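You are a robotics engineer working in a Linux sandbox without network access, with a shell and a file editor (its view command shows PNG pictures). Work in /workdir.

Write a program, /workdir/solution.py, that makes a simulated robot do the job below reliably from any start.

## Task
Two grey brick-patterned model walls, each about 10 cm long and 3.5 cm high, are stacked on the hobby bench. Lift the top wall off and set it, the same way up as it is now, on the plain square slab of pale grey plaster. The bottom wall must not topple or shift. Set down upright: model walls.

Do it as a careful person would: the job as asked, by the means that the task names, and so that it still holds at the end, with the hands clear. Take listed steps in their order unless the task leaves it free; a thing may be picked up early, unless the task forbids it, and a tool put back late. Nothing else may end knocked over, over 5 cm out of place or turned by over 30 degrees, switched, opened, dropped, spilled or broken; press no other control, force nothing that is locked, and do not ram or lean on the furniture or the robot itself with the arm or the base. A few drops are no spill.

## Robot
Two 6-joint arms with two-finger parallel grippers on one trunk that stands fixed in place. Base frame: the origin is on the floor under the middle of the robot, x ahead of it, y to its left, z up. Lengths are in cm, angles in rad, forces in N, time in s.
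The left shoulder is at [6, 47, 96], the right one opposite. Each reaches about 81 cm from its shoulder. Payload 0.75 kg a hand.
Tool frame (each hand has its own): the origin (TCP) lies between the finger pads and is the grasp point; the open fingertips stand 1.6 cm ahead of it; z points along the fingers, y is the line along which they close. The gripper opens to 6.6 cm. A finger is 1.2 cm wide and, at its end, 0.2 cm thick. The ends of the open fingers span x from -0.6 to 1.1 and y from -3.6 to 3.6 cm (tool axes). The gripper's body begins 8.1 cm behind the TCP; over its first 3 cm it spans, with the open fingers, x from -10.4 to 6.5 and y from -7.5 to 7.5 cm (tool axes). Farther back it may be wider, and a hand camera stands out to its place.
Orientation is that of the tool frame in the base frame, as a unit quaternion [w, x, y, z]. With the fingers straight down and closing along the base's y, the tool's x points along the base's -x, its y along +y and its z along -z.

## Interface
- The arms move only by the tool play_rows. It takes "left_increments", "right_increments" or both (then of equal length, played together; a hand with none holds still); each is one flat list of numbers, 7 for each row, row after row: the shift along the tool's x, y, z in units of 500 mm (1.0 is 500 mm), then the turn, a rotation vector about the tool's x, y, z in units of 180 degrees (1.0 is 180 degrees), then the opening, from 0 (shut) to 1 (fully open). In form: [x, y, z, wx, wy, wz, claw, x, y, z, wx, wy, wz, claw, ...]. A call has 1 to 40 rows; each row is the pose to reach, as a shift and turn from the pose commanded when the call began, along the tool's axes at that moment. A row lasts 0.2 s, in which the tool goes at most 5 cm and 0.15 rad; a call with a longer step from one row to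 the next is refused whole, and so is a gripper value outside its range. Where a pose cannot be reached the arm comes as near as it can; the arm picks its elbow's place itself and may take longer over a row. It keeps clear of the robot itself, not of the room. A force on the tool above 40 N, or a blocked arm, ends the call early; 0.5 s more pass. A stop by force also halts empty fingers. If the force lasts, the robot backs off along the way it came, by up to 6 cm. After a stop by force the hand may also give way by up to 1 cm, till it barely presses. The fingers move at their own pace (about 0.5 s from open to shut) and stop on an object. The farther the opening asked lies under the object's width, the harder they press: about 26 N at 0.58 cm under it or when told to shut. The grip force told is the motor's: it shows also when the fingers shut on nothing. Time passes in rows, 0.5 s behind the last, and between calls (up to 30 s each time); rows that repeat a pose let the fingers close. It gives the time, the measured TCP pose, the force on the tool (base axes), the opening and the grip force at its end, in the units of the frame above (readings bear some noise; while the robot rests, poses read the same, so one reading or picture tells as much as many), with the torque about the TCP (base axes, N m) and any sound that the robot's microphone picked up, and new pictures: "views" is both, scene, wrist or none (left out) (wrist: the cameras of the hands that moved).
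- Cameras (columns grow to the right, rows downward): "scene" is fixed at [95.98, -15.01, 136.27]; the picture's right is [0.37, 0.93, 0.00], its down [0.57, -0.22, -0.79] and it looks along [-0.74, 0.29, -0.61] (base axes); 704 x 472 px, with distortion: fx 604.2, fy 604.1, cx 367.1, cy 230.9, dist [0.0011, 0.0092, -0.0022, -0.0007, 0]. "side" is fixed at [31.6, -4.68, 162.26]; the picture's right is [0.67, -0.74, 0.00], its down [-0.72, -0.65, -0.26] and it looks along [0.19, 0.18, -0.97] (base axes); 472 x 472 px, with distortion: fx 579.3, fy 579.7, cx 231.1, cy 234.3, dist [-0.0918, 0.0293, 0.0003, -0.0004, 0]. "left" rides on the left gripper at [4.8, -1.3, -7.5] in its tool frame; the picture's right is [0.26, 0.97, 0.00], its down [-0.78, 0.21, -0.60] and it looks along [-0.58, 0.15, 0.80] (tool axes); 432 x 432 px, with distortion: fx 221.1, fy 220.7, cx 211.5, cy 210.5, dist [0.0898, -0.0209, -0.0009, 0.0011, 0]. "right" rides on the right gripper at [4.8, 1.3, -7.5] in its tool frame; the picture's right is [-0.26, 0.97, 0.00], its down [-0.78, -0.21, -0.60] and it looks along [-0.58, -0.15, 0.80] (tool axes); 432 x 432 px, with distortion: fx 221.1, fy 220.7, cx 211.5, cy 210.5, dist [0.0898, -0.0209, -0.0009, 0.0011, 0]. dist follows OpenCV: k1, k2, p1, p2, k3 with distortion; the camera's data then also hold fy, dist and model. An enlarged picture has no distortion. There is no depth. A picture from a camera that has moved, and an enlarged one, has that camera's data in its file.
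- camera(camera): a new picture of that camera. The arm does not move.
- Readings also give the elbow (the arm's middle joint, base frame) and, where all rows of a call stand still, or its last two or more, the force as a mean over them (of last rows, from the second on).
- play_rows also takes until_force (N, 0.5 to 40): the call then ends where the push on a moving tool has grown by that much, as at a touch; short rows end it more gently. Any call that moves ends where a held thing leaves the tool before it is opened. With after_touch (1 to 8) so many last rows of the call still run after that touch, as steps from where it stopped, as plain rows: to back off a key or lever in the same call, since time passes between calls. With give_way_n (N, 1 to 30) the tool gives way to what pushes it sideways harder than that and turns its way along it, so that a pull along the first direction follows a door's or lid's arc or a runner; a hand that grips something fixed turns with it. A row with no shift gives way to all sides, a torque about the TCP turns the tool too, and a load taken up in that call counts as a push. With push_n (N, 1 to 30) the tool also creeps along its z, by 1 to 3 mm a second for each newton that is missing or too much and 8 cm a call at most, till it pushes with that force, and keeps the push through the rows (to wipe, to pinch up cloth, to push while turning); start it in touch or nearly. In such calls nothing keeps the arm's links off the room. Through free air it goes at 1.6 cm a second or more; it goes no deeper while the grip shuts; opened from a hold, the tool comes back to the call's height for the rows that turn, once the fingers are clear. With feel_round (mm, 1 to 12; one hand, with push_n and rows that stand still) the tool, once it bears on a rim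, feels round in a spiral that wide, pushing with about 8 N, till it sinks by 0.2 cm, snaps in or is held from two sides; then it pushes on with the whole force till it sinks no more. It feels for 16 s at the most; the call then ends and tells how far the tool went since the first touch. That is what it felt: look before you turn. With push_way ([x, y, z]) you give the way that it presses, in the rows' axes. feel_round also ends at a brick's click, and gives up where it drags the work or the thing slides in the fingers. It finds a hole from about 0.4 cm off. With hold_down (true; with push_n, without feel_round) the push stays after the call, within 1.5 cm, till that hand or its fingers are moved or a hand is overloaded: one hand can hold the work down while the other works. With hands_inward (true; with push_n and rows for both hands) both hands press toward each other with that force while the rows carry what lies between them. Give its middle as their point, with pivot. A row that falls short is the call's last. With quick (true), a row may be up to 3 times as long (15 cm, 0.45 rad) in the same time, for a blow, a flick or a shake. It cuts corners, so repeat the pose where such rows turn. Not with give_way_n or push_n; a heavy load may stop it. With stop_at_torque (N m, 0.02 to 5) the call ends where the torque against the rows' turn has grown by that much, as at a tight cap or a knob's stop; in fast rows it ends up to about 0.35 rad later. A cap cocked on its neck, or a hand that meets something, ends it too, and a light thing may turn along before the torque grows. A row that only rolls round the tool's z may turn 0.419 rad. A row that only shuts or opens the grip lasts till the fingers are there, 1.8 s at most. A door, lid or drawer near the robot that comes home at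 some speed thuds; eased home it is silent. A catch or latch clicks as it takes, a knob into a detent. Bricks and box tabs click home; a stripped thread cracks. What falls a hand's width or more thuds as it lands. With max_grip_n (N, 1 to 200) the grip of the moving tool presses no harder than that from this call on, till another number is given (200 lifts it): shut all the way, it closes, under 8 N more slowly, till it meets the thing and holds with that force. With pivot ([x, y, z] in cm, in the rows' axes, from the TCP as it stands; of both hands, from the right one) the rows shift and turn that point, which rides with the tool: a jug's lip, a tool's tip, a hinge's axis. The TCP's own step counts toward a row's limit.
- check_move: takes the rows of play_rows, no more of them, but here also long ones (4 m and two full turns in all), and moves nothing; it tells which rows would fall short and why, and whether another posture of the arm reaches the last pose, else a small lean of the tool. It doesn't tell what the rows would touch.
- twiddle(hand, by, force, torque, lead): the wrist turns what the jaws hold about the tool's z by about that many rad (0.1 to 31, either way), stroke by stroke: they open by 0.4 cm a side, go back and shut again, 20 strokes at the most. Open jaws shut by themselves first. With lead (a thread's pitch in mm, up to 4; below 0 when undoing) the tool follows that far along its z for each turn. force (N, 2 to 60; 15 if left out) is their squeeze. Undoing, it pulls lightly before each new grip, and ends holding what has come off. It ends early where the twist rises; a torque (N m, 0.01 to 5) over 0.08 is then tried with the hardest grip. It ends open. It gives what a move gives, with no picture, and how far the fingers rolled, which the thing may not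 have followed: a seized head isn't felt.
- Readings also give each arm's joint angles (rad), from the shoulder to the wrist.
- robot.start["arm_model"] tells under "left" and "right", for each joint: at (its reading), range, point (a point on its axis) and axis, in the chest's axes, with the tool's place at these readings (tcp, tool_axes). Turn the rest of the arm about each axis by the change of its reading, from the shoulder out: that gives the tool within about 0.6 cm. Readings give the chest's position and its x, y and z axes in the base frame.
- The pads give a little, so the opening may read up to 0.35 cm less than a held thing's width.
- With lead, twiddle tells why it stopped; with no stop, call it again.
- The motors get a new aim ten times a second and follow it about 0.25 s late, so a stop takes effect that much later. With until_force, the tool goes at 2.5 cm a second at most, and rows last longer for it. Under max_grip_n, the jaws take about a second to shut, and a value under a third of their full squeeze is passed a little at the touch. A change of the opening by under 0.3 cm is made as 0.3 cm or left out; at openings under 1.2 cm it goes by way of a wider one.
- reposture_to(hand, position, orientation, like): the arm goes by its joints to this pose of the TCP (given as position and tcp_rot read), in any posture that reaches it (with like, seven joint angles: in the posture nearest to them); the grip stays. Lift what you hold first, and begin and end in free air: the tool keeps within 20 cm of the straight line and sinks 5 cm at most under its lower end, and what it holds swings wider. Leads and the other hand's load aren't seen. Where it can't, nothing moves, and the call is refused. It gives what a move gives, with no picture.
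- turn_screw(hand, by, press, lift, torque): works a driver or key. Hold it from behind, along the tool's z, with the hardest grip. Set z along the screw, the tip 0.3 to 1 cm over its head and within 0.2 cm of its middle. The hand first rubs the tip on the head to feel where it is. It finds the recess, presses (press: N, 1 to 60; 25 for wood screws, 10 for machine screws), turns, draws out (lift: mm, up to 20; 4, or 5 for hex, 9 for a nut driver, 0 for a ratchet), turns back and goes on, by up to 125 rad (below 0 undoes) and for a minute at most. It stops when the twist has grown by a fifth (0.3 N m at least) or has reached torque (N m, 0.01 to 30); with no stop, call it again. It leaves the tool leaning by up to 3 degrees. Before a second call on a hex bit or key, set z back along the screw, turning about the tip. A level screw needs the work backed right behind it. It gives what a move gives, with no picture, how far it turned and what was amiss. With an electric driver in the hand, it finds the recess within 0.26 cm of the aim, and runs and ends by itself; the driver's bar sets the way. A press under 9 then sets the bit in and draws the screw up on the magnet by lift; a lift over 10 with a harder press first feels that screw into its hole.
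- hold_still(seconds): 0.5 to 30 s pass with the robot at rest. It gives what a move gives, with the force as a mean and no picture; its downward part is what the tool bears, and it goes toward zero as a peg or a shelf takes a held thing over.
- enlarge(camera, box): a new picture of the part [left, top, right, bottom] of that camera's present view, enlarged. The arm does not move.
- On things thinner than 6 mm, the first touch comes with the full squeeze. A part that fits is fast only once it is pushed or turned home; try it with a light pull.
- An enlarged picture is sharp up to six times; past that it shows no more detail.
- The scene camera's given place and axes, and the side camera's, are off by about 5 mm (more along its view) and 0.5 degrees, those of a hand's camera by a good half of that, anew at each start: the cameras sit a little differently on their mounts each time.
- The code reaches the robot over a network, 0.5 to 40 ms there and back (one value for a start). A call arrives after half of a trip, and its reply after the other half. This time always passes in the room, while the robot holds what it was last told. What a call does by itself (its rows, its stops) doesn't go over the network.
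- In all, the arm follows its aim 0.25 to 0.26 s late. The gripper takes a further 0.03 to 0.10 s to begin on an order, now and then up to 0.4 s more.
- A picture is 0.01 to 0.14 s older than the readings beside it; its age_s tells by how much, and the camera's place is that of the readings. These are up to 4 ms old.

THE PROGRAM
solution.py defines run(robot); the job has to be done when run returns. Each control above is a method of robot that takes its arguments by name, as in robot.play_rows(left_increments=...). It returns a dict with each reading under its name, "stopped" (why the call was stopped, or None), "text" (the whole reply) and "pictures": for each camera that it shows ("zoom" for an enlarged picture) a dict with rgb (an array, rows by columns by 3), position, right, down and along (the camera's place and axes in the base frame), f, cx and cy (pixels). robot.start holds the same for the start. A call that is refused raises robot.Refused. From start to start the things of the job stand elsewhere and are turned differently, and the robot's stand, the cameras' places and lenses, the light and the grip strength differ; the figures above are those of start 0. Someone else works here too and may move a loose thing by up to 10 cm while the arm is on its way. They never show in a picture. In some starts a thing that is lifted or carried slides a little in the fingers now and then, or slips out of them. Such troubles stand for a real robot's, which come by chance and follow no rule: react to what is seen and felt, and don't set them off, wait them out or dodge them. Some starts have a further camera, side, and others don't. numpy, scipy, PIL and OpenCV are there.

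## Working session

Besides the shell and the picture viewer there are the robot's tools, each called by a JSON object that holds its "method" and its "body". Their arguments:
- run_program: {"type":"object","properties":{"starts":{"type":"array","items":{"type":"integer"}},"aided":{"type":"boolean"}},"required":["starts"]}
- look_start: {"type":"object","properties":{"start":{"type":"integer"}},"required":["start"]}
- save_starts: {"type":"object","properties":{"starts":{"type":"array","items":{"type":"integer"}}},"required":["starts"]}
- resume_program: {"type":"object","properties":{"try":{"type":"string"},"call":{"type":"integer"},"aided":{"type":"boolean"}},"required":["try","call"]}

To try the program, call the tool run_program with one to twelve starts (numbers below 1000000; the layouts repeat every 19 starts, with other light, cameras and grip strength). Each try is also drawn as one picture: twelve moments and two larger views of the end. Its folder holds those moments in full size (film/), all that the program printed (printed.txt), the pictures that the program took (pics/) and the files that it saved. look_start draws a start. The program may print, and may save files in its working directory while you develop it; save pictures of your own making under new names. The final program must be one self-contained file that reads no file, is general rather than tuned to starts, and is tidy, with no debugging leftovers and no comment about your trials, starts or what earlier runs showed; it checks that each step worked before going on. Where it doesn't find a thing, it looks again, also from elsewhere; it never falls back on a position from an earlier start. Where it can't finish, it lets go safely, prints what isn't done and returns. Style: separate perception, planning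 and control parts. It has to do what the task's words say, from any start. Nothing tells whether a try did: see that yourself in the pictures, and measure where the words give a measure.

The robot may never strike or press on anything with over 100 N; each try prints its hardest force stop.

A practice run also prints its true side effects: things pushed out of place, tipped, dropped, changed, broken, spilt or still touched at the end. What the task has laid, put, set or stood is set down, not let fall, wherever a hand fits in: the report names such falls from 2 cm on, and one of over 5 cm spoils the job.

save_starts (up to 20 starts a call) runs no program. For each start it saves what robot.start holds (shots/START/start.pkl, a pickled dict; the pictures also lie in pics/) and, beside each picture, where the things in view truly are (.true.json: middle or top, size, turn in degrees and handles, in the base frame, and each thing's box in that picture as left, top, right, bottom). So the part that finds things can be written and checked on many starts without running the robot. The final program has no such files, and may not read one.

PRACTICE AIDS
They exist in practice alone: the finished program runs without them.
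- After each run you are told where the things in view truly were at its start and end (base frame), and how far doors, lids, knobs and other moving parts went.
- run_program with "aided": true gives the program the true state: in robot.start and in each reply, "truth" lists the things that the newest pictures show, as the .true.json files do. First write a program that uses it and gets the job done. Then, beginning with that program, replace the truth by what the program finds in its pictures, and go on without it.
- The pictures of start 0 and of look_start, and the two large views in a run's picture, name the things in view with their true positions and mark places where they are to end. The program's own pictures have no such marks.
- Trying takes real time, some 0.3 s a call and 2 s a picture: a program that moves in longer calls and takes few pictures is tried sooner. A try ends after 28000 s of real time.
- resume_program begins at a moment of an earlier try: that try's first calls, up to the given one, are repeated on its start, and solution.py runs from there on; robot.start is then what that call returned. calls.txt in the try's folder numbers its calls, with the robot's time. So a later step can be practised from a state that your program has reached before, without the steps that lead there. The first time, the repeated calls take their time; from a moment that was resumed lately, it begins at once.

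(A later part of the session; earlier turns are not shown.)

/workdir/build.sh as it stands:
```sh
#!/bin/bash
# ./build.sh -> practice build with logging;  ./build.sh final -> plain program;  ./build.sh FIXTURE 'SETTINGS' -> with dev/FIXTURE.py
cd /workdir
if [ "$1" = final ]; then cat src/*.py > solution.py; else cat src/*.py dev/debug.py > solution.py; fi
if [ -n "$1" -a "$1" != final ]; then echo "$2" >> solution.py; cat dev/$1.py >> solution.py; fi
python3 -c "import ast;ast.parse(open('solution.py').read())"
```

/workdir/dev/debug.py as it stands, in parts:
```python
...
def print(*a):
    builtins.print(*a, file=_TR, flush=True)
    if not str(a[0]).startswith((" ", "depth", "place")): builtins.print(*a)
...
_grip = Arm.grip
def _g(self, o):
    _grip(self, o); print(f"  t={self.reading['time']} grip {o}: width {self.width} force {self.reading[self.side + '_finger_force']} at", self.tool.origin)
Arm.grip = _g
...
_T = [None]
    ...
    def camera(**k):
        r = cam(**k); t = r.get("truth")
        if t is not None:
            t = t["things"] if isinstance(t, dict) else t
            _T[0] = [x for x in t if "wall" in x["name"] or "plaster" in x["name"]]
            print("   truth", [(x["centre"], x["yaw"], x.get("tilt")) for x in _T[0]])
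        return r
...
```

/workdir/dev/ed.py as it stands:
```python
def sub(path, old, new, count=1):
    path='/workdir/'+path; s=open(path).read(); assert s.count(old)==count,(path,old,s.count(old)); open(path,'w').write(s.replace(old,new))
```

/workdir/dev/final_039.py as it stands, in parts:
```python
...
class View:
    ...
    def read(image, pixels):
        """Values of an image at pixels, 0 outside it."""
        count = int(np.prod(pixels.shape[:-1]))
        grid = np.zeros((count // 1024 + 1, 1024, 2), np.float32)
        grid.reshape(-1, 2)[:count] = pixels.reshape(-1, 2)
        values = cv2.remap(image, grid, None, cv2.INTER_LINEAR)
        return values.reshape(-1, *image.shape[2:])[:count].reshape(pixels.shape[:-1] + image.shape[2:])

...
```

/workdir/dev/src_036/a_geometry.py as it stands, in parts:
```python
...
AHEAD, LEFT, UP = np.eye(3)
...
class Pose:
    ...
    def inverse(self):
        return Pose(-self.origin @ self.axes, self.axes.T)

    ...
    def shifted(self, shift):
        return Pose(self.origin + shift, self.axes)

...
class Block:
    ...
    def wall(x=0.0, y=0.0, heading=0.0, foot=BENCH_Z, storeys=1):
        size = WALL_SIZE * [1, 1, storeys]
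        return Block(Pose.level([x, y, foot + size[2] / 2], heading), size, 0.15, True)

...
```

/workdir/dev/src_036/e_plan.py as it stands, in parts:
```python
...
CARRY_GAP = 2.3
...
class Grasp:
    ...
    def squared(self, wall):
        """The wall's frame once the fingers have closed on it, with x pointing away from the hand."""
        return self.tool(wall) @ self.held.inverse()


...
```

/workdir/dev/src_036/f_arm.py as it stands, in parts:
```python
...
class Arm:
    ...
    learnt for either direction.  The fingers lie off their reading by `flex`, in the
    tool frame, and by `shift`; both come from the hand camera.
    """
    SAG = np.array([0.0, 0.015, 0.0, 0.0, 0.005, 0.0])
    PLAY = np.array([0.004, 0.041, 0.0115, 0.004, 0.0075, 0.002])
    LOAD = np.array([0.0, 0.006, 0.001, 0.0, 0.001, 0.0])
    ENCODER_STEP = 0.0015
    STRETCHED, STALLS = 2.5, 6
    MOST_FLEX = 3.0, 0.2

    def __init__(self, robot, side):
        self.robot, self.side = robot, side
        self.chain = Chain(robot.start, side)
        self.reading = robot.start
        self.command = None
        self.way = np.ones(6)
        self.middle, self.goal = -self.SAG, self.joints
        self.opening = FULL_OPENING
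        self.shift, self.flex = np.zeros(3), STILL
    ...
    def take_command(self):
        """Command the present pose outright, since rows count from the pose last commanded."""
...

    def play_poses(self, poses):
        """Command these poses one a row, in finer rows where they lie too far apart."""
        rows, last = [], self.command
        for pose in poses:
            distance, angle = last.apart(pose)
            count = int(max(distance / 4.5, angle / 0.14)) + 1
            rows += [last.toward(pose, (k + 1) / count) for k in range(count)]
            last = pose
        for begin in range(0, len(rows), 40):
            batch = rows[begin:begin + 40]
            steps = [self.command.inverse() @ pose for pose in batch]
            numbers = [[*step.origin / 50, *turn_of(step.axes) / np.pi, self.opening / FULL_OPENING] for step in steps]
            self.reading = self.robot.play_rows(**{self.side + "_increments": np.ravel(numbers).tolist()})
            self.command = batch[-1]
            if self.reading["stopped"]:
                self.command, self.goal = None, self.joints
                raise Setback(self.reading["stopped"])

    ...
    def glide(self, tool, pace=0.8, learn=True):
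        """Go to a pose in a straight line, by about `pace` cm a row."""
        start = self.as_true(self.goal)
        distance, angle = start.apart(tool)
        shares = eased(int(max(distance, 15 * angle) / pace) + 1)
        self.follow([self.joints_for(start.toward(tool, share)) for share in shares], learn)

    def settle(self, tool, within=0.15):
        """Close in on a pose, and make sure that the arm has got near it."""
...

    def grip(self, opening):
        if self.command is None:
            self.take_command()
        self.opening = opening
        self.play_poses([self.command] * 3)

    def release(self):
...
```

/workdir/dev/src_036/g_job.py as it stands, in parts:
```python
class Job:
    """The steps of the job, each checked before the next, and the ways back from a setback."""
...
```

View /workdir/runs/039_start2000/film.png

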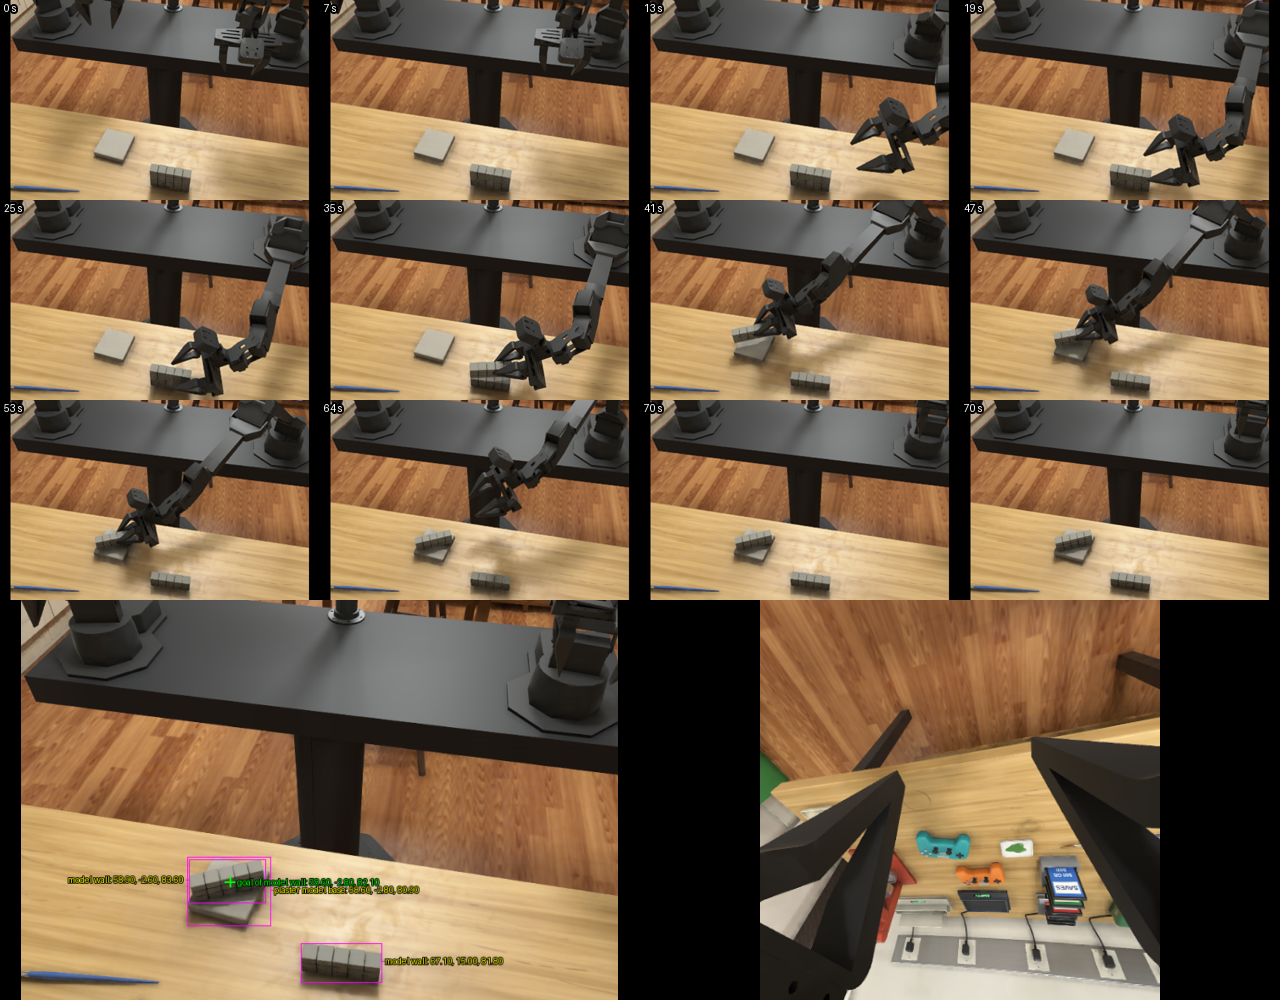

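```bash
cd /workdir && cat > dev/watch2.py <<'EOF'

# ---- fixture: true poses around the first closing, with variants of the closing
class _Stop(BaseException): pass
_EXTRA = {}
def _show(arm, what):
    arm.robot.camera(camera="scene"); t = _T[0]
    builtins.print(what, "w", arm.width, "z %.2f" % arm.tool.origin[2], [(x["centre"], x["yaw"]) for x in t if "wall" in x["name"]])
def _lift(self, grasp):
    arm, world = self.arm, self.world
    tool = grasp.tool(world.wall.pose)
    builtins.print(MODE, grasp)
    arm.settle(tool); arm.grip(grasp.loose_opening); _show(arm, "loose")
    if MODE == "soft":
        _EXTRA["max_grip_n"] = 3; arm.grip(0.0); _show(arm, "soft")
        _EXTRA["max_grip_n"] = 200
    if MODE == "steps":
        for o in np.arange(grasp.loose_opening - 0.33, 1.9, -0.33): arm.grip(o)
        _show(arm, "steps")
    arm.grip(0.0); _show(arm, "shut")
    arm.held = grasp.squared(world.wall.pose).inverse() @ arm.tool
    arm.glide(arm.tool.shifted(CARRY_GAP * UP), pace=0.5); _show(arm, "lifted")
    raise _Stop()
Job.lift = _lift
_run5 = run
def run(robot):
    pr = robot.play_rows
    robot.play_rows = lambda **k: pr(**k, **_EXTRA)
    try: _run5(robot)
    except _Stop: pass
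EOF
./build.sh watch2 'MODE="plain"' && echo ok
```

```text
ok
```

{"method": "run_program", "body": {"starts": [2000,1012,2007,1038], "aided": true}}

```text
start 2000: the program ran to its end; ended at 32 s after 23 calls; force stops 0; side effects: model wall is still touched; picture: runs/040_start2000/film.png
truly, at the start (base frame, cm): model wall middle [67.2, 15.0, 85.4], turned -90.0 degrees; plaster model base middle [58.6, -2.8, 80.9], turned 174.0 degrees; model wall middle [67.2, 15.0, 81.8], turned -90.0 degrees; rechargeable battery middle [77.4, 34.5, 83.0], turned -90.0 degrees; rechargeable battery middle [77.4, 38.5, 83.0], turned -90.0 degrees; rechargeable battery middle [77.4, 42.5, 83.0], turned -90.0 degrees; owl figure middle [80.0, 23.0, 82.9], turned -90.0 degrees; rechargeable battery middle [77.4, 46.5, 83.0], turned -90.0 degrees; robot figure middle [80.0, 16.5, 83.0], turned -90.0 degrees; battery rack middle [79.5, 40.5, 80.9], turned -90.0 degrees; alkaline battery middle [81.6, 38.5, 83.0], turned -90.0 degrees; print tray middle [80.0, 16.5, 80.6], turned -90.0 degrees; alkaline battery middle [81.6, 42.5, 83.0], turned -90.0 degrees
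truly, at the end (base frame, cm): model wall middle [67.3, 14.9, 88.3], turned -74.0 degrees; plaster model base middle [58.6, -2.8, 80.9], turned 174.0 degrees; model wall middle [67.2, 15.0, 81.8], turned -89.0 degrees; robot figure middle [80.0, 16.5, 83.0], turned -90.0 degrees; print tray middle [80.0, 16.5, 80.6], turned -90.0 degrees; owl figure middle [80.0, 23.0, 82.9], turned -90.0 degrees; golem figure middle [80.0, 10.0, 82.6], turned -90.0 degrees; die middle [77.5, 2.0, 80.8], turned -90.0 degrees; rechargeable battery middle [77.4, 34.5, 83.0], turned -90.0 degrees; die middle [78.5, -3.0, 80.8], turned -70.0 degrees; rechargeable battery middle [77.4, 38.5, 83.0], turned -90.0 degrees; alkaline battery middle [81.6, 38.5, 83.0], turned -90.0 degrees; die middle [77.5, -8.0, 80.8], turned -50.0 degrees; battery rack middle [79.5, 40.5, 80.9], turned -90.0 degrees; rechargeable battery middle [77.4, 42.5, 83.0], turned -90.0 degrees; paint pot middle [91.0, 0.0, 82.5], turned -90.0 degrees
plain left span 2.2 tilt 60 off 0.7 skew 15
loose w 4.29 z 86.04 [([67.2, 15.0, 85.4], -90.0), ([67.2, 15.0, 81.8], -90.0)]
shut w 2.11 z 86.01 [([67.2, 15.0, 85.5], -74.0), ([67.2, 15.0, 81.8], -89.0)]
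lifted w 2.11 z 88.86 [([67.3, 14.9, 88.3], -74.0), ([67.2, 15.0, 81.8], -89.0)]

start 1012: the program ran to its end; ended at 32 s after 21 calls; force stops 0; side effects: model wall is still touched; picture: runs/040_start1012/film.png
truly, at the start (base frame, cm): model wall middle [67.2, 15.0, 85.4], turned -90.0 degrees; plaster model base middle [58.6, -2.8, 80.9], turned 174.0 degrees; model wall middle [67.2, 15.0, 81.8], turned -90.0 degrees
truly, at the end (base frame, cm): model wall middle [67.4, 15.0, 87.5], turned -74.0 degrees; plaster model base middle [58.6, -2.8, 80.9], turned 174.0 degrees; model wall middle [67.3, 15.0, 81.8], turned -87.0 degrees; robot figure middle [80.0, 16.5, 83.0], turned -90.0 degrees; print tray middle [80.0, 16.5, 80.6], turned -90.0 degrees; owl figure middle [80.0, 23.0, 82.9], turned -90.0 degrees; golem figure middle [80.0, 10.0, 82.6], turned -90.0 degrees; die middle [77.5, 2.0, 80.8], turned -90.0 degrees; rechargeable battery middle [77.4, 34.5, 83.0], turned -90.0 degrees; die middle [78.5, -3.0, 80.8], turned -70.0 degrees; rechargeable battery middle [77.4, 38.5, 83.0], turned -90.0 degrees; alkaline battery middle [81.6, 38.5, 83.0], turned -90.0 degrees; die middle [77.5, -8.0, 80.8], turned -50.0 degrees; battery rack middle [79.5, 40.5, 80.9], turned -90.0 degrees; paint pot middle [91.0, 0.0, 82.5], turned -90.0 degrees; alkaline battery middle [81.6, 42.5, 83.0], turned -90.0 degrees
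truly, parts that move: battery tester slider slides from 0 (shut) to 30 (open) mm: 0 at the start, 0 to 0 on the way, 0 at the end
plain left span 2.2 tilt 60 off 0.7 skew 15
loose w 4.31 z 85.96 [([67.2, 15.0, 85.4], -90.0), ([67.2, 15.0, 81.8], -90.0)]
shut w 2.11 z 85.96 [([67.4, 15.1, 85.4], -73.0), ([67.3, 15.0, 81.8], -87.0)]
lifted w 2.11 z 88.00 [([67.4, 15.0, 87.5], -74.0), ([67.3, 15.0, 81.8], -87.0)]

start 2007: the program ran to its end; ended at 33 s after 24 calls; force stops 0; side effects: model wall is still touched; picture: runs/040_start2007/film.png
truly, at the start (base frame, cm): model wall middle [58.0, 3.4, 85.4], turned -90.0 degrees; plaster model base middle [64.2, -19.3, 80.9], turned 21.0 degrees; model wall middle [58.0, 3.4, 81.8], turned -90.0 degrees; dice tower middle [57.5, 79.5, 88.5], turned 0.0 degrees; nickel middle [52.9, 98.5, 80.5], turned 111.0 degrees; quarter middle [56.5, 97.9, 80.5], turned 19.0 degrees; game cartridge middle [70.8, 85.0, 84.2], turned -90.0 degrees; art brush middle [75.0, -18.5, 80.5], turned -82.0 degrees; arcade token middle [58.1, 101.3, 80.5], turned -48.0 degrees; coin dish middle [55.5, 103.5, 80.6], turned -90.0 degrees; game disc middle [78.2, 68.0, 86.5], turned -90.0 degrees; die middle [77.5, -8.0, 80.8], turned -50.0 degrees; game cartridge middle [75.3, 85.0, 84.2], turned -90.0 degrees
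truly, at the end (base frame, cm): model wall middle [58.2, 3.4, 88.5], turned -96.0 degrees; plaster model base middle [64.2, -19.3, 80.9], turned 21.0 degrees; model wall middle [58.0, 3.4, 81.8], turned -90.0 degrees; die middle [77.5, 2.0, 80.8], turned -90.0 degrees; die middle [78.5, -3.0, 80.8], turned -70.0 degrees; die middle [77.5, -8.0, 80.8], turned -50.0 degrees; golem figure middle [80.0, 10.0, 82.6], turned -90.0 degrees; robot figure middle [80.0, 16.5, 83.0], turned -90.0 degrees; print tray middle [80.0, 16.5, 80.6], turned -90.0 degrees; art brush middle [75.0, -18.5, 80.5], turned -82.0 degrees; owl figure middle [80.0, 23.0, 82.9], turned -90.0 degrees; paint pot middle [91.0, 0.0, 82.5], turned -90.0 degrees; paint pot middle [91.8, -5.5, 82.5], turned -90.0 degrees; paint pot middle [91.0, -11.0, 82.5], turned -90.0 degrees; rechargeable battery middle [77.4, 34.5, 83.0], turned -90.0 degrees; paint pot middle [91.8, -16.5, 82.5], turned -90.0 degrees
plain right span 2.2 tilt 60 off 0.7 skew -9
loose w 3.8 z 85.91 [([58.0, 3.4, 85.4], -90.0), ([58.0, 3.4, 81.8], -90.0)]
shut w 2.12 z 85.96 [([58.2, 3.5, 85.4], -96.0), ([58.0, 3.4, 81.8], -90.0)]
lifted w 2.12 z 88.99 [([58.2, 3.4, 88.5], -96.0), ([58.0, 3.4, 81.8], -90.0)]

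start 1038: the program ran to its end; ended at 32 s after 25 calls; force stops 0; side effects: model wall is still touched; picture: runs/040_start1038/film.png
truly, at the start (base frame, cm): model wall middle [58.0, 3.4, 85.4], turned -90.0 degrees; plaster model base middle [64.2, -19.3, 80.9], turned 21.0 degrees; model wall middle [58.0, 3.4, 81.8], turned -90.0 degrees; dice tower middle [57.5, 79.5, 88.5], turned 0.0 degrees; quarter middle [56.5, 97.9, 80.5], turned 19.0 degrees; game cartridge middle [70.8, 85.0, 84.2], turned -90.0 degrees; art brush middle [75.0, -18.5, 80.5], turned -82.0 degrees; arcade token middle [58.1, 101.3, 80.5], turned -48.0 degrees; coin dish middle [55.5, 103.5, 80.6], turned -90.0 degrees; game disc middle [78.2, 68.0, 86.5], turned -90.0 degrees
truly, at the end (base frame, cm): model wall middle [57.9, 3.5, 87.6], turned -96.0 degrees; plaster model base middle [64.2, -19.3, 80.9], turned 21.0 degrees; model wall middle [58.0, 3.4, 81.8], turned -92.0 degrees; die middle [77.5, 2.0, 80.8], turned -90.0 degrees; die middle [78.5, -3.0, 80.8], turned -70.0 degrees; die middle [77.5, -8.0, 80.8], turned -50.0 degrees; golem figure middle [80.0, 10.0, 82.6], turned -90.0 degrees; robot figure middle [80.0, 16.5, 83.0], turned -90.0 degrees; print tray middle [80.0, 16.5, 80.6], turned -90.0 degrees; art brush middle [75.0, -18.5, 80.5], turned -82.0 degrees; owl figure middle [80.0, 23.0, 82.9], turned -90.0 degrees; paint pot middle [91.0, 0.0, 82.5], turned -90.0 degrees; paint pot middle [91.8, -5.5, 82.5], turned -90.0 degrees; paint pot middle [91.0, -11.0, 82.5], turned -90.0 degrees; rechargeable battery middle [77.4, 34.5, 83.0], turned -90.0 degrees; paint pot middle [91.8, -16.5, 82.5], turned -90.0 degrees
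plain right span 2.2 tilt 60 off 0.7 skew -9
loose w 3.8 z 86.08 [([58.0, 3.4, 85.4], -90.0), ([58.0, 3.4, 81.8], -90.0)]
shut w 2.11 z 86.10 [([57.9, 3.5, 85.4], -96.0), ([58.0, 3.4, 81.8], -92.0)]
lifted w 2.11 z 88.15 [([57.9, 3.5, 87.6], -96.0), ([58.0, 3.4, 81.8], -92.0)]
```

```bash
cd /workdir && ./build.sh watch2 'MODE="soft"' && echo ok
```

```text
ok
```

{"method": "run_program", "body": {"starts": [2000,1012,2007,1038], "aided": true}}

```text
start 2000: the program ran to its end; ended at 34 s after 25 calls; force stops 0; side effects: model wall is still touched; picture: runs/041_start2000/film.png
truly, at the start (base frame, cm): model wall middle [67.2, 15.0, 85.4], turned -90.0 degrees; plaster model base middle [58.6, -2.8, 80.9], turned 174.0 degrees; model wall middle [67.2, 15.0, 81.8], turned -90.0 degrees; rechargeable battery middle [77.4, 34.5, 83.0], turned -90.0 degrees; rechargeable battery middle [77.4, 38.5, 83.0], turned -90.0 degrees; rechargeable battery middle [77.4, 42.5, 83.0], turned -90.0 degrees; owl figure middle [80.0, 23.0, 82.9], turned -90.0 degrees; rechargeable battery middle [77.4, 46.5, 83.0], turned -90.0 degrees; robot figure middle [80.0, 16.5, 83.0], turned -90.0 degrees; battery rack middle [79.5, 40.5, 80.9], turned -90.0 degrees; alkaline battery middle [81.6, 38.5, 83.0], turned -90.0 degrees; print tray middle [80.0, 16.5, 80.6], turned -90.0 degrees; alkaline battery middle [81.6, 42.5, 83.0], turned -90.0 degrees
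truly, at the end (base frame, cm): model wall middle [67.4, 14.8, 88.0], turned -74.0 degrees; plaster model base middle [58.6, -2.8, 80.9], turned 174.0 degrees; model wall middle [67.2, 15.0, 81.8], turned -89.0 degrees; robot figure middle [80.0, 16.5, 83.0], turned -90.0 degrees; print tray middle [80.0, 16.5, 80.6], turned -90.0 degrees; owl figure middle [80.0, 23.0, 82.9], turned -90.0 degrees; golem figure middle [80.0, 10.0, 82.6], turned -90.0 degrees; die middle [77.5, 2.0, 80.8], turned -90.0 degrees; rechargeable battery middle [77.4, 34.5, 83.0], turned -90.0 degrees; die middle [78.5, -3.0, 80.8], turned -70.0 degrees; rechargeable battery middle [77.4, 38.5, 83.0], turned -90.0 degrees; alkaline battery middle [81.6, 38.5, 83.0], turned -90.0 degrees; die middle [77.5, -8.0, 80.8], turned -50.0 degrees; battery rack middle [79.5, 40.5, 80.9], turned -90.0 degrees; rechargeable battery middle [77.4, 42.5, 83.0], turned -90.0 degrees; paint pot middle [91.0, 0.0, 82.5], turned -90.0 degrees
soft left span 2.2 tilt 60 off 0.7 skew 15
loose w 4.29 z 85.97 [([67.2, 15.0, 85.4], -90.0), ([67.2, 15.0, 81.8], -90.0)]
soft w 2.2 z 86.10 [([67.4, 14.9, 85.4], -74.0), ([67.2, 15.0, 81.8], -89.0)]
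shut w 2.09 z 86.03 [([67.4, 14.9, 85.5], -74.0), ([67.2, 15.0, 81.8], -89.0)]
lifted w 2.09 z 88.50 [([67.4, 14.8, 88.0], -74.0), ([67.2, 15.0, 81.8], -89.0)]

start 1012: the program ran to its end; ended at 33 s after 23 calls; force stops 0; side effects: model wall is still touched; picture: runs/041_start1012/film.png
truly, at the start (base frame, cm): model wall middle [67.2, 15.0, 85.4], turned -90.0 degrees; plaster model base middle [58.6, -2.8, 80.9], turned 174.0 degrees; model wall middle [67.2, 15.0, 81.8], turned -90.0 degrees
truly, at the end (base frame, cm): model wall middle [67.4, 14.8, 87.7], turned -75.0 degrees; plaster model base middle [58.6, -2.8, 80.9], turned 174.0 degrees; model wall middle [67.2, 15.0, 81.8], turned -89.0 degrees; robot figure middle [80.0, 16.5, 83.0], turned -90.0 degrees; print tray middle [80.0, 16.5, 80.6], turned -90.0 degrees; owl figure middle [80.0, 23.0, 82.9], turned -90.0 degrees; golem figure middle [80.0, 10.0, 82.6], turned -90.0 degrees; die middle [77.5, 2.0, 80.8], turned -90.0 degrees; rechargeable battery middle [77.4, 34.5, 83.0], turned -90.0 degrees; die middle [78.5, -3.0, 80.8], turned -70.0 degrees; rechargeable battery middle [77.4, 38.5, 83.0], turned -90.0 degrees; alkaline battery middle [81.6, 38.5, 83.0], turned -90.0 degrees; die middle [77.5, -8.0, 80.8], turned -50.0 degrees; battery rack middle [79.5, 40.5, 80.9], turned -90.0 degrees; paint pot middle [91.0, 0.0, 82.5], turned -90.0 degrees; alkaline battery middle [81.6, 42.5, 83.0], turned -90.0 degrees
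truly, parts that move: battery tester slider slides from 0 (shut) to 30 (open) mm: 0 at the start, 0 to 0 on the way, 0 at the end
soft left span 2.2 tilt 60 off 0.7 skew 15
loose w 4.31 z 85.88 [([67.2, 15.0, 85.4], -90.0), ([67.2, 15.0, 81.8], -90.0)]
soft w 2.17 z 85.88 [([67.4, 14.9, 85.4], -75.0), ([67.2, 15.0, 81.8], -89.0)]
shut w 2.08 z 85.82 [([67.4, 14.9, 85.4], -75.0), ([67.2, 15.0, 81.8], -89.0)]
lifted w 2.08 z 88.15 [([67.4, 14.8, 87.7], -75.0), ([67.2, 15.0, 81.8], -89.0)]

start 2007: the program ran to its end; ended at 33 s after 24 calls; force stops 0; side effects: model wall is still touched; picture: runs/041_start2007/film.png
truly, at the start (base frame, cm): model wall middle [58.0, 3.4, 85.4], turned -90.0 degrees; plaster model base middle [64.2, -19.3, 80.9], turned 21.0 degrees; model wall middle [58.0, 3.4, 81.8], turned -90.0 degrees; dice tower middle [57.5, 79.5, 88.5], turned 0.0 degrees; nickel middle [52.9, 98.5, 80.5], turned 111.0 degrees; quarter middle [56.5, 97.9, 80.5], turned 19.0 degrees; game cartridge middle [70.8, 85.0, 84.2], turned -90.0 degrees; art brush middle [75.0, -18.5, 80.5], turned -82.0 degrees; arcade token middle [58.1, 101.3, 80.5], turned -48.0 degrees; coin dish middle [55.5, 103.5, 80.6], turned -90.0 degrees; game disc middle [78.2, 68.0, 86.5], turned -90.0 degrees; die middle [77.5, -8.0, 80.8], turned -50.0 degrees; game cartridge middle [75.3, 85.0, 84.2], turned -90.0 degrees
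truly, at the end (base frame, cm): model wall middle [58.2, 3.4, 87.6], turned -99.0 degrees; plaster model base middle [64.2, -19.3, 80.9], turned 21.0 degrees; model wall middle [58.0, 3.4, 81.8], turned -91.0 degrees; die middle [77.5, 2.0, 80.8], turned -90.0 degrees; die middle [78.5, -3.0, 80.8], turned -70.0 degrees; die middle [77.5, -8.0, 80.8], turned -50.0 degrees; golem figure middle [80.0, 10.0, 82.6], turned -90.0 degrees; robot figure middle [80.0, 16.5, 83.0], turned -90.0 degrees; print tray middle [80.0, 16.5, 80.6], turned -90.0 degrees; art brush middle [75.0, -18.5, 80.5], turned -82.0 degrees; owl figure middle [80.0, 23.0, 82.9], turned -90.0 degrees; paint pot middle [91.0, 0.0, 82.5], turned -90.0 degrees; paint pot middle [91.8, -5.5, 82.5], turned -90.0 degrees; paint pot middle [91.0, -11.0, 82.5], turned -90.0 degrees; rechargeable battery middle [77.4, 34.5, 83.0], turned -90.0 degrees; paint pot middle [91.8, -16.5, 82.5], turned -90.0 degrees
soft right span 2.2 tilt 60 off 0.7 skew -9
loose w 3.8 z 85.89 [([58.0, 3.4, 85.4], -90.0), ([58.0, 3.4, 81.8], -90.0)]
soft w 2.18 z 85.93 [([58.2, 3.4, 85.4], -99.0), ([58.0, 3.4, 81.8], -91.0)]
shut w 2.1 z 86.10 [([58.2, 3.4, 85.5], -99.0), ([58.0, 3.4, 81.8], -91.0)]
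lifted w 2.1 z 88.10 [([58.2, 3.4, 87.6], -99.0), ([58.0, 3.4, 81.8], -91.0)]

start 1038: the program ran to its end; ended at 31 s after 24 calls; force stops 0; side effects: model wall is still touched; picture: runs/041_start1038/film.png
truly, at the start (base frame, cm): model wall middle [58.0, 3.4, 85.4], turned -90.0 degrees; plaster model base middle [64.2, -19.3, 80.9], turned 21.0 degrees; model wall middle [58.0, 3.4, 81.8], turned -90.0 degrees; dice tower middle [57.5, 79.5, 88.5], turned 0.0 degrees; quarter middle [56.5, 97.9, 80.5], turned 19.0 degrees; game cartridge middle [70.8, 85.0, 84.2], turned -90.0 degrees; art brush middle [75.0, -18.5, 80.5], turned -82.0 degrees; arcade token middle [58.1, 101.3, 80.5], turned -48.0 degrees; coin dish middle [55.5, 103.5, 80.6], turned -90.0 degrees; game disc middle [78.2, 68.0, 86.5], turned -90.0 degrees
truly, at the end (base frame, cm): model wall middle [58.2, 3.5, 87.2], turned -99.0 degrees; plaster model base middle [64.2, -19.3, 80.9], turned 21.0 degrees; model wall middle [58.0, 3.4, 81.8], turned -91.0 degrees; die middle [77.5, 2.0, 80.8], turned -90.0 degrees; die middle [78.5, -3.0, 80.8], turned -70.0 degrees; die middle [77.5, -8.0, 80.8], turned -50.0 degrees; golem figure middle [80.0, 10.0, 82.6], turned -90.0 degrees; robot figure middle [80.0, 16.5, 83.0], turned -90.0 degrees; print tray middle [80.0, 16.5, 80.6], turned -90.0 degrees; art brush middle [75.0, -18.5, 80.5], turned -82.0 degrees; owl figure middle [80.0, 23.0, 82.9], turned -90.0 degrees; paint pot middle [91.0, 0.0, 82.5], turned -90.0 degrees; paint pot middle [91.8, -5.5, 82.5], turned -90.0 degrees; paint pot middle [91.0, -11.0, 82.5], turned -90.0 degrees; rechargeable battery middle [77.4, 34.5, 83.0], turned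 -90.0 degrees; paint pot middle [91.8, -16.5, 82.5], turned -90.0 degrees
soft right span 2.2 tilt 60 off 0.7 skew -9
loose w 3.8 z 85.89 [([58.0, 3.4, 85.4], -90.0), ([58.0, 3.4, 81.8], -90.0)]
soft w 2.17 z 85.75 [([58.2, 3.4, 85.4], -99.0), ([58.0, 3.4, 81.8], -91.0)]
shut w 2.09 z 85.83 [([58.2, 3.4, 85.4], -99.0), ([58.0, 3.4, 81.8], -91.0)]
lifted w 2.09 z 88.11 [([58.2, 3.5, 87.2], -99.0), ([58.0, 3.4, 81.8], -91.0)]
```

```bash
cd /workdir && grep -h "grip 0.0" runs/041_start*/trace.txt runs/040_start*/trace.txt | cut -c1-60; python3 - <<'EOF'
exec(open('/workdir/dev/ed.py').read())
sub('src/f_arm.py','''    MOST_FLEX = 3.0, 0.2
''','''    MOST_FLEX = 3.0, 0.2
    SOFT_GRIP, FULL_GRIP = 3, 200
''')
sub('src/f_arm.py','def play_poses(self, poses):','def play_poses(self, poses, **options):')
sub('src/f_arm.py','''play_rows(**{self.side + "_increments": np.ravel(numbers).tolist()})''','''play_rows(**{self.side + "_increments": np.ravel(numbers).tolist()}, **options)''')
sub('src/f_arm.py','''    def grip(self, opening):
        if self.command is None:
            self.take_command()
        self.opening = opening
        self.play_poses([self.command] * 3)
''','''    def grip(self, opening, **options):
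        if self.command is None:
            self.take_command()
        self.opening = opening
        self.play_poses([self.command] * 3, **options)

    def clasp(self):
        """Shut softly, so that the wall comes square between the fingers without a jolt, and then firmly."""
        self.grip(0.0, max_grip_n=self.SOFT_GRIP)
        self.grip(0.0, max_grip_n=self.FULL_GRIP)
''')
sub('src/g_job.py','''            arm.grip(grasp.loose_opening)
            arm.grip(0.0)
''','''            arm.grip(grasp.loose_opening)
            arm.clasp()
''')
sub('dev/debug.py','''def _g(self, o):
    _grip(self, o);''','''def _g(self, o, **k):
    _grip(self, o, **k);''')
EOF
awk 'length>120{print FILENAME": "FNR": "length}' src/*.py; ./build.sh && echo ok
```

```text
  t=30.1 grip 0.0: width 2.17 force 2.3 at [67.99 17.3  85.8
  t=31.3 grip 0.0: width 2.08 force 30.3 at [68.02 17.31 85.
  t=27.5 grip 0.0: width 2.17 force 3.4 at [57.97  1.   85.7
  t=28.6 grip 0.0: width 2.09 force 27.0 at [58.    1.02 85.
  t=31.1 grip 0.0: width 2.2 force 2.2 at [67.07 16.45 86.1 
  t=32.2 grip 0.0: width 2.09 force 23.9 at [67.03 16.46 86.
  t=29.9 grip 0.0: width 2.18 force 3.4 at [57.37  1.34 85.9
  t=31.0 grip 0.0: width 2.1 force 21.9 at [57.35  1.31 86.1
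  t=29.6 grip 0.0: width 2.11 force 33.4 at [68.12 17.28 85.
  t=30.2 grip 0.0: width 2.11 force 29.1 at [57.54  1.14 86.
  t=30.0 grip 0.0: width 2.11 force 25.2 at [66.76 16.43 86.
  t=31.4 grip 0.0: width 2.12 force 23.8 at [57.29  1.27 85.
ok
```

{"method": "run_program", "body": {"starts": [2019,2038,2057,2026,2045,2023,2030,2012,2013,2014,2015,2016]}}

```text
start 2019: the program ran to its end; ended at 71 s after 46 calls; force stops 0; side effects: none; picture: runs/042_start2019/film.png
truly, at the start (base frame, cm): model wall middle [67.2, 15.0, 85.4], turned -90.0 degrees; plaster model base middle [58.6, -2.8, 80.9], turned 174.0 degrees; model wall middle [67.2, 15.0, 81.8], turned -90.0 degrees
truly, at the end (base frame, cm): model wall middle [58.6, -3.4, 83.6], turned -54.0 degrees; plaster model base middle [58.6, -2.8, 80.9], turned 174.0 degrees; model wall middle [67.2, 15.0, 81.8], turned -89.0 degrees
truly, parts that move: battery tester slider slides from 0 (shut) to 30 (open) mm: 0 at the start, 0 to 0 on the way, 0 at the end
leg: left span 2.2 tilt 60 off 0.7 skew 15 | slid 1.5 cm 3 deg
The top wall stands on the slab.

start 2038: the program ran to its end; ended at 70 s after 48 calls; force stops 0; side effects: none; picture: runs/042_start2038/film.png
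truly, at the start (base frame, cm): model wall middle [67.2, 15.0, 85.4], turned -90.0 degrees; plaster model base middle [58.6, -2.8, 80.9], turned 174.0 degrees; model wall middle [67.2, 15.0, 81.8], turned -90.0 degrees; dice tower middle [57.5, 79.5, 88.5], turned 0.0 degrees; nickel middle [52.9, 98.5, 80.5], turned 111.0 degrees; quarter middle [56.5, 97.9, 80.5], turned 19.0 degrees; dime middle [54.3, 102.9, 80.5], turned 44.0 degrees
truly, at the end (base frame, cm): model wall middle [59.2, -2.8, 83.6], turned -68.0 degrees; plaster model base middle [58.6, -2.8, 80.9], turned 174.0 degrees; model wall middle [67.2, 15.0, 81.8], turned -89.0 degrees
leg: left span 2.2 tilt 60 off 0.7 skew 15 | slid 0.3 cm 1 deg
The top wall stands on the slab.

start 2057: the program ran to its end; ended at 71 s after 47 calls; force stops 0; side effects: none; picture: runs/042_start2057/film.png
truly, at the start (base frame, cm): model wall middle [67.2, 15.0, 85.4], turned -90.0 degrees; plaster model base middle [58.6, -2.8, 80.9], turned 174.0 degrees; model wall middle [67.2, 15.0, 81.8], turned -90.0 degrees; rechargeable battery middle [77.4, 34.5, 83.0], turned -90.0 degrees; art brush middle [75.0, -18.5, 80.5], turned -82.0 degrees; rechargeable battery middle [77.4, 38.5, 83.0], turned -90.0 degrees; die middle [77.5, -8.0, 80.8], turned -50.0 degrees; owl figure middle [80.0, 23.0, 82.9], turned -90.0 degrees; rechargeable battery middle [77.4, 42.5, 83.0], turned -90.0 degrees; robot figure middle [80.0, 16.5, 83.0], turned -90.0 degrees; die middle [78.5, -3.0, 80.8], turned -70.0 degrees; rechargeable battery middle [77.4, 46.5, 83.0], turned -90.0 degrees; battery rack middle [79.5, 40.5, 80.9], turned -90.0 degrees; print tray middle [80.0, 16.5, 80.6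], turned -90.0 degrees; die middle [77.5, 2.0, 80.8], turned -90.0 degrees; alkaline battery middle [81.6, 38.5, 83.0], turned -90.0 degrees
truly, at the end (base frame, cm): model wall middle [58.5, -2.9, 83.6], turned -63.0 degrees; plaster model base middle [58.6, -2.8, 80.9], turned 174.0 degrees; model wall middle [67.2, 15.0, 81.8], turned -88.0 degrees
leg: left span 2.2 tilt 60 off 0.7 skew 15 | slid 0.8 cm 7 deg
The top wall stands on the slab.

start 2026: the program ran to its end; ended at 127 s after 84 calls; force stops 0; side effects: none; picture: runs/042_start2026/film.png
truly, at the start (base frame, cm): model wall middle [58.0, 3.4, 85.4], turned -90.0 degrees; plaster model base middle [64.2, -19.3, 80.9], turned 21.0 degrees; model wall middle [58.0, 3.4, 81.8], turned -90.0 degrees; dice tower middle [57.5, 79.5, 88.5], turned 0.0 degrees; game cartridge middle [70.8, 85.0, 84.2], turned -90.0 degrees
truly, at the end (base frame, cm): model wall middle [64.4, -19.3, 83.6], turned -129.0 degrees; plaster model base middle [64.2, -19.3, 80.9], turned 21.0 degrees; model wall middle [58.0, 3.4, 81.8], turned -89.0 degrees
truly, parts that move: teal gamepad left thumb stick turns from 0 (shut) to 20 (open) degrees: -0 at the start, -0 to -0 on the way, -0 at the end; teal gamepad right thumb stick turns from 0 (shut) to 20 (open) degrees: -0 at the start, -0 to -0 on the way, -0 at the end; teal gamepad battery button slides from 0 (shut) to 2 (open) mm: -0 at the start, -0 to -0 on the way, -0 at the end; orange gamepad left thumb stick turns from 0 (shut) to 20 (open) degrees: -0 at the start, -0 to -0 on the way, -0 at the end
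leg: left span 2.2 tilt 51 off -0.0 skew 4 | slid 0.1 cm 1 deg
leg: right span 2.2 tilt 39 off -0.0 skew -6 | slid 0.2 cm 1 deg
The top wall stands on the slab.

start 2045: the program ran to its end; ended at 133 s after 89 calls; force stops 0; side effects: none; picture: runs/042_start2045/film.png
truly, at the start (base frame, cm): model wall middle [58.0, 3.4, 85.4], turned -90.0 degrees; plaster model base middle [64.2, -19.3, 80.9], turned 21.0 degrees; model wall middle [58.0, 3.4, 81.8], turned -90.0 degrees; dice tower middle [57.5, 79.5, 88.5], turned 0.0 degrees; art brush middle [75.0, -18.5, 80.5], turned -82.0 degrees; palette with green paint middle [76.5, -40.0, 80.4], turned -90.0 degrees; computer drive middle [82.5, -30.0, 85.5], turned -90.0 degrees; teal gamepad left thumb stick middle [71.9, -57.1, 83.7], turned to -0.0 degrees (shut 0.0, open 20.0); quarter middle [56.5, 97.9, 80.5], turned 19.0 degrees; teal gamepad right thumb stick middle [71.0, -60.6, 83.7], turned to -0.0 degrees (shut 0.0, open 20.0); game cartridge middle [70.8, 85.0, 84.2], turned -90.0 degrees; teal gamepad middle [72.0, -59.0, 81.6], turned -104.0 degrees; computer drive middle [87.0, -30.0, 85.5], turned -90.0 degrees; die middle [77.5, -8.0, 80.8], turned -50.0 degrees; dime middle [54.3, 102.9, 80.5], turned 44.0 degrees; arcade token middle [58.1, 101.3, 80.5], turned -48.0 degrees
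truly, at the end (base frame, cm): model wall middle [64.5, -19.4, 83.6], turned -133.0 degrees; plaster model base middle [64.2, -19.3, 80.9], turned 21.0 degrees; model wall middle [58.0, 3.4, 81.8], turned -90.0 degrees
truly, parts that move: teal gamepad left thumb stick turns from 0 (shut) to 20 (open) degrees: -0 at the start, -0 to -0 on the way, -0 at the end; teal gamepad right thumb stick turns from 0 (shut) to 20 (open) degrees: -0 at the start, -0 to -0 on the way, -0 at the end
leg: left span 2.2 tilt 51 off 0.7 skew 4 | slid 0.1 cm 1 deg
leg: right span 2.2 tilt 39 off -0.0 skew -6 | slid 0.0 cm 1 deg
The top wall stands on the slab.

start 2023: the program ran to its end; ended at 118 s after 86 calls; force stops 0; side effects: none; picture: runs/042_start2023/film.png
truly, at the start (base frame, cm): model wall middle [63.0, 14.8, 85.4], turned -90.0 degrees; plaster model base middle [60.6, -15.4, 80.9], turned 33.0 degrees; model wall middle [63.0, 14.8, 81.8], turned -90.0 degrees; dice tower middle [62.5, 74.5, 88.5], turned 0.0 degrees; nickel middle [57.9, 93.5, 80.5], turned 111.0 degrees; quarter middle [61.5, 92.9, 80.5], turned 19.0 degrees
truly, at the end (base frame, cm): model wall middle [60.8, -15.3, 83.6], turned -120.0 degrees; plaster model base middle [60.6, -15.4, 80.9], turned 33.0 degrees; model wall middle [63.0, 14.8, 81.8], turned -89.0 degrees
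truly, parts that move: teal gamepad left thumb stick turns from 0 (shut) to 20 (open) degrees: -0 at the start, -0 to -0 on the way, -0 at the end
leg: left span 2.2 tilt 51 off -0.0 skew 4 | slid 0.2 cm 2 deg
leg: right span 2.2 tilt 42 off -0.0 skew -24 | slid 0.4 cm 1 deg
The top wall stands on the slab.

start 2030: the program ran to its end; ended at 138 s after 87 calls; force stops 0; side effects: none; picture: runs/042_start2030/film.png
truly, at the start (base frame, cm): model wall middle [63.1, 10.0, 85.4], turned -90.0 degrees; plaster model base middle [64.7, -19.4, 80.9], turned -159.0 degrees; model wall middle [63.1, 10.0, 81.8], turned -90.0 degrees
truly, at the end (base frame, cm): model wall middle [65.0, -19.4, 83.6], turned -129.0 degrees; plaster model base middle [64.7, -19.4, 80.9], turned -159.0 degrees; model wall middle [63.1, 10.0, 81.8], turned -89.0 degrees
leg: left span 2.2 tilt 54 off 0.7 skew 6 | slid 0.9 cm 10 deg
leg: right span 2.2 tilt 45 off -0.0 skew -6 | slid 0.1 cm 1 deg
The top wall stands on the slab.

start 2012: the program ran to its end; ended at 122 s after 84 calls; force stops 0; side effects: none; picture: runs/042_start2012/film.png
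truly, at the start (base frame, cm): model wall middle [58.0, 14.9, 85.4], turned -90.0 degrees; plaster model base middle [64.3, -12.9, 80.9], turned -18.0 degrees; model wall middle [58.0, 14.9, 81.8], turned -90.0 degrees; dice tower middle [57.5, 69.5, 88.5], turned 0.0 degrees; nickel middle [52.9, 88.5, 80.5], turned 111.0 degrees; quarter middle [56.5, 87.9, 80.5], turned 19.0 degrees; coin dish middle [55.5, 93.5, 80.6], turned -90.0 degrees; arcade token middle [58.1, 91.3, 80.5], turned -48.0 degrees; game cartridge middle [70.8, 75.0, 84.2], turned -90.0 degrees
truly, at the end (base frame, cm): model wall middle [64.3, -12.5, 83.6], turned -129.0 degrees; plaster model base middle [64.3, -12.9, 80.9], turned -18.0 degrees; model wall middle [58.0, 14.9, 81.8], turned -90.0 degrees
leg: left span 2.2 tilt 36 off -0.0 skew 0 | slid 0.2 cm 0 deg
leg: right span 2.2 tilt 45 off -0.0 skew -12 | slid 0.4 cm 1 deg
The top wall stands on the slab.

start 2013: the program ran to its end; ended at 122 s after 83 calls; force stops 0; side effects: none; picture: runs/042_start2013/film.png
truly, at the start (base frame, cm): model wall middle [53.7, 10.0, 85.4], turned -90.0 degrees; plaster model base middle [60.4, -13.8, 80.9], turned -164.0 degrees; model wall middle [53.7, 10.0, 81.8], turned -90.0 degrees; dice tower middle [57.5, 74.5, 88.5], turned 0.0 degrees; nickel middle [52.9, 93.5, 80.5], turned 111.0 degrees; quarter middle [56.5, 92.9, 80.5], turned 19.0 degrees; arcade token middle [58.1, 96.3, 80.5], turned -48.0 degrees; coin dish middle [55.5, 98.5, 80.6], turned -90.0 degrees; game cartridge middle [70.8, 80.0, 84.2], turned -90.0 degrees
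truly, at the end (base frame, cm): model wall middle [60.8, -14.0, 83.6], turned -126.0 degrees; plaster model base middle [60.4, -13.8, 80.9], turned -164.0 degrees; model wall middle [53.7, 10.0, 81.8], turned -90.0 degrees
leg: left span 2.2 tilt 36 off -0.0 skew 0 | slid 0.3 cm 1 deg
leg: right span 2.2 tilt 42 off -0.0 skew -2 | slid 0.2 cm 2 deg
The top wall stands on the slab.

start 2014: the program ran to its end; ended at 67 s after 47 calls; force stops 0; side effects: none; picture: runs/042_start2014/film.png
truly, at the start (base frame, cm): model wall middle [54.7, 15.0, 85.4], turned -90.0 degrees; plaster model base middle [54.9, 0.8, 80.9], turned -88.0 degrees; model wall middle [54.7, 15.0, 81.8], turned -90.0 degrees
truly, at the end (base frame, cm): model wall middle [55.0, 0.7, 83.6], turned -52.0 degrees; plaster model base middle [54.9, 0.8, 80.9], turned -88.0 degrees; model wall middle [54.7, 15.0, 81.8], turned -90.0 degrees
leg: left span 2.2 tilt 39 off -0.0 skew 0 | slid 0.1 cm 0 deg
The top wall stands on the slab.

start 2015: the program ran to its end; ended at 65 s after 47 calls; force stops 0; side effects: none; picture: runs/042_start2015/film.png
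truly, at the start (base frame, cm): model wall middle [51.9, 5.0, 85.4], turned -90.0 degrees; plaster model base middle [62.9, -4.4, 80.9], turned 16.0 degrees; model wall middle [51.9, 5.0, 81.8], turned -90.0 degrees
truly, at the end (base frame, cm): model wall middle [63.0, -4.4, 83.6], turned -122.0 degrees; plaster model base middle [62.9, -4.4, 80.9], turned 16.0 degrees; model wall middle [51.9, 5.0, 81.8], turned -90.0 degrees; dice tower middle [57.5, 69.5, 88.5], turned 0.0 degrees
leg: right span 2.2 tilt 51 off -0.0 skew 0 | slid 0.1 cm 1 deg
The top wall stands on the slab.

start 2016: the program ran to its end; ended at 65 s after 49 calls; force stops 0; side effects: none; picture: runs/042_start2016/film.png
truly, at the start (base frame, cm): model wall middle [61.7, 15.0, 85.4], turned -90.0 degrees; plaster model base middle [53.5, 0.2, 80.9], turned 146.0 degrees; model wall middle [61.7, 15.0, 81.8], turned -90.0 degrees; rechargeable battery middle [77.4, 34.5, 83.0], turned -90.0 degrees; rechargeable battery middle [77.4, 38.5, 83.0], turned -90.0 degrees
truly, at the end (base frame, cm): model wall middle [53.8, 0.2, 83.6], turned -63.0 degrees; plaster model base middle [53.5, 0.2, 80.9], turned 146.0 degrees; model wall middle [61.7, 15.0, 81.8], turned -89.0 degrees
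leg: left span 2.2 tilt 51 off -0.0 skew 4 | slid 0.1 cm 1 deg
The top wall stands on the slab.
```

```bash
cd /workdir && cat build.sh && ./build.sh final && grep -n -i "development only\|truth\|open(\|pickle\|imwrite\|\.save(" solution.py; wc -l solution.py; python3 -m py_compile solution.py && echo compiled; python3 -m pyflakes solution.py 2>&1 | head
```

```text
#!/bin/bash
# ./build.sh -> practice build with logging;  ./build.sh final -> plain program;  ./build.sh FIXTURE 'SETTINGS' -> with dev/FIXTURE.py
cd /workdir
if [ "$1" = final ]; then cat src/*.py > solution.py; else cat src/*.py dev/debug.py > solution.py; fi
if [ -n "$1" -a "$1" != final ]; then echo "$2" >> solution.py; cat dev/$1.py >> solution.py; fi
python3 -c "import ast;ast.parse(open('solution.py').read())"
1877 solution.py
compiled
python3.13: No module named pyflakes
```

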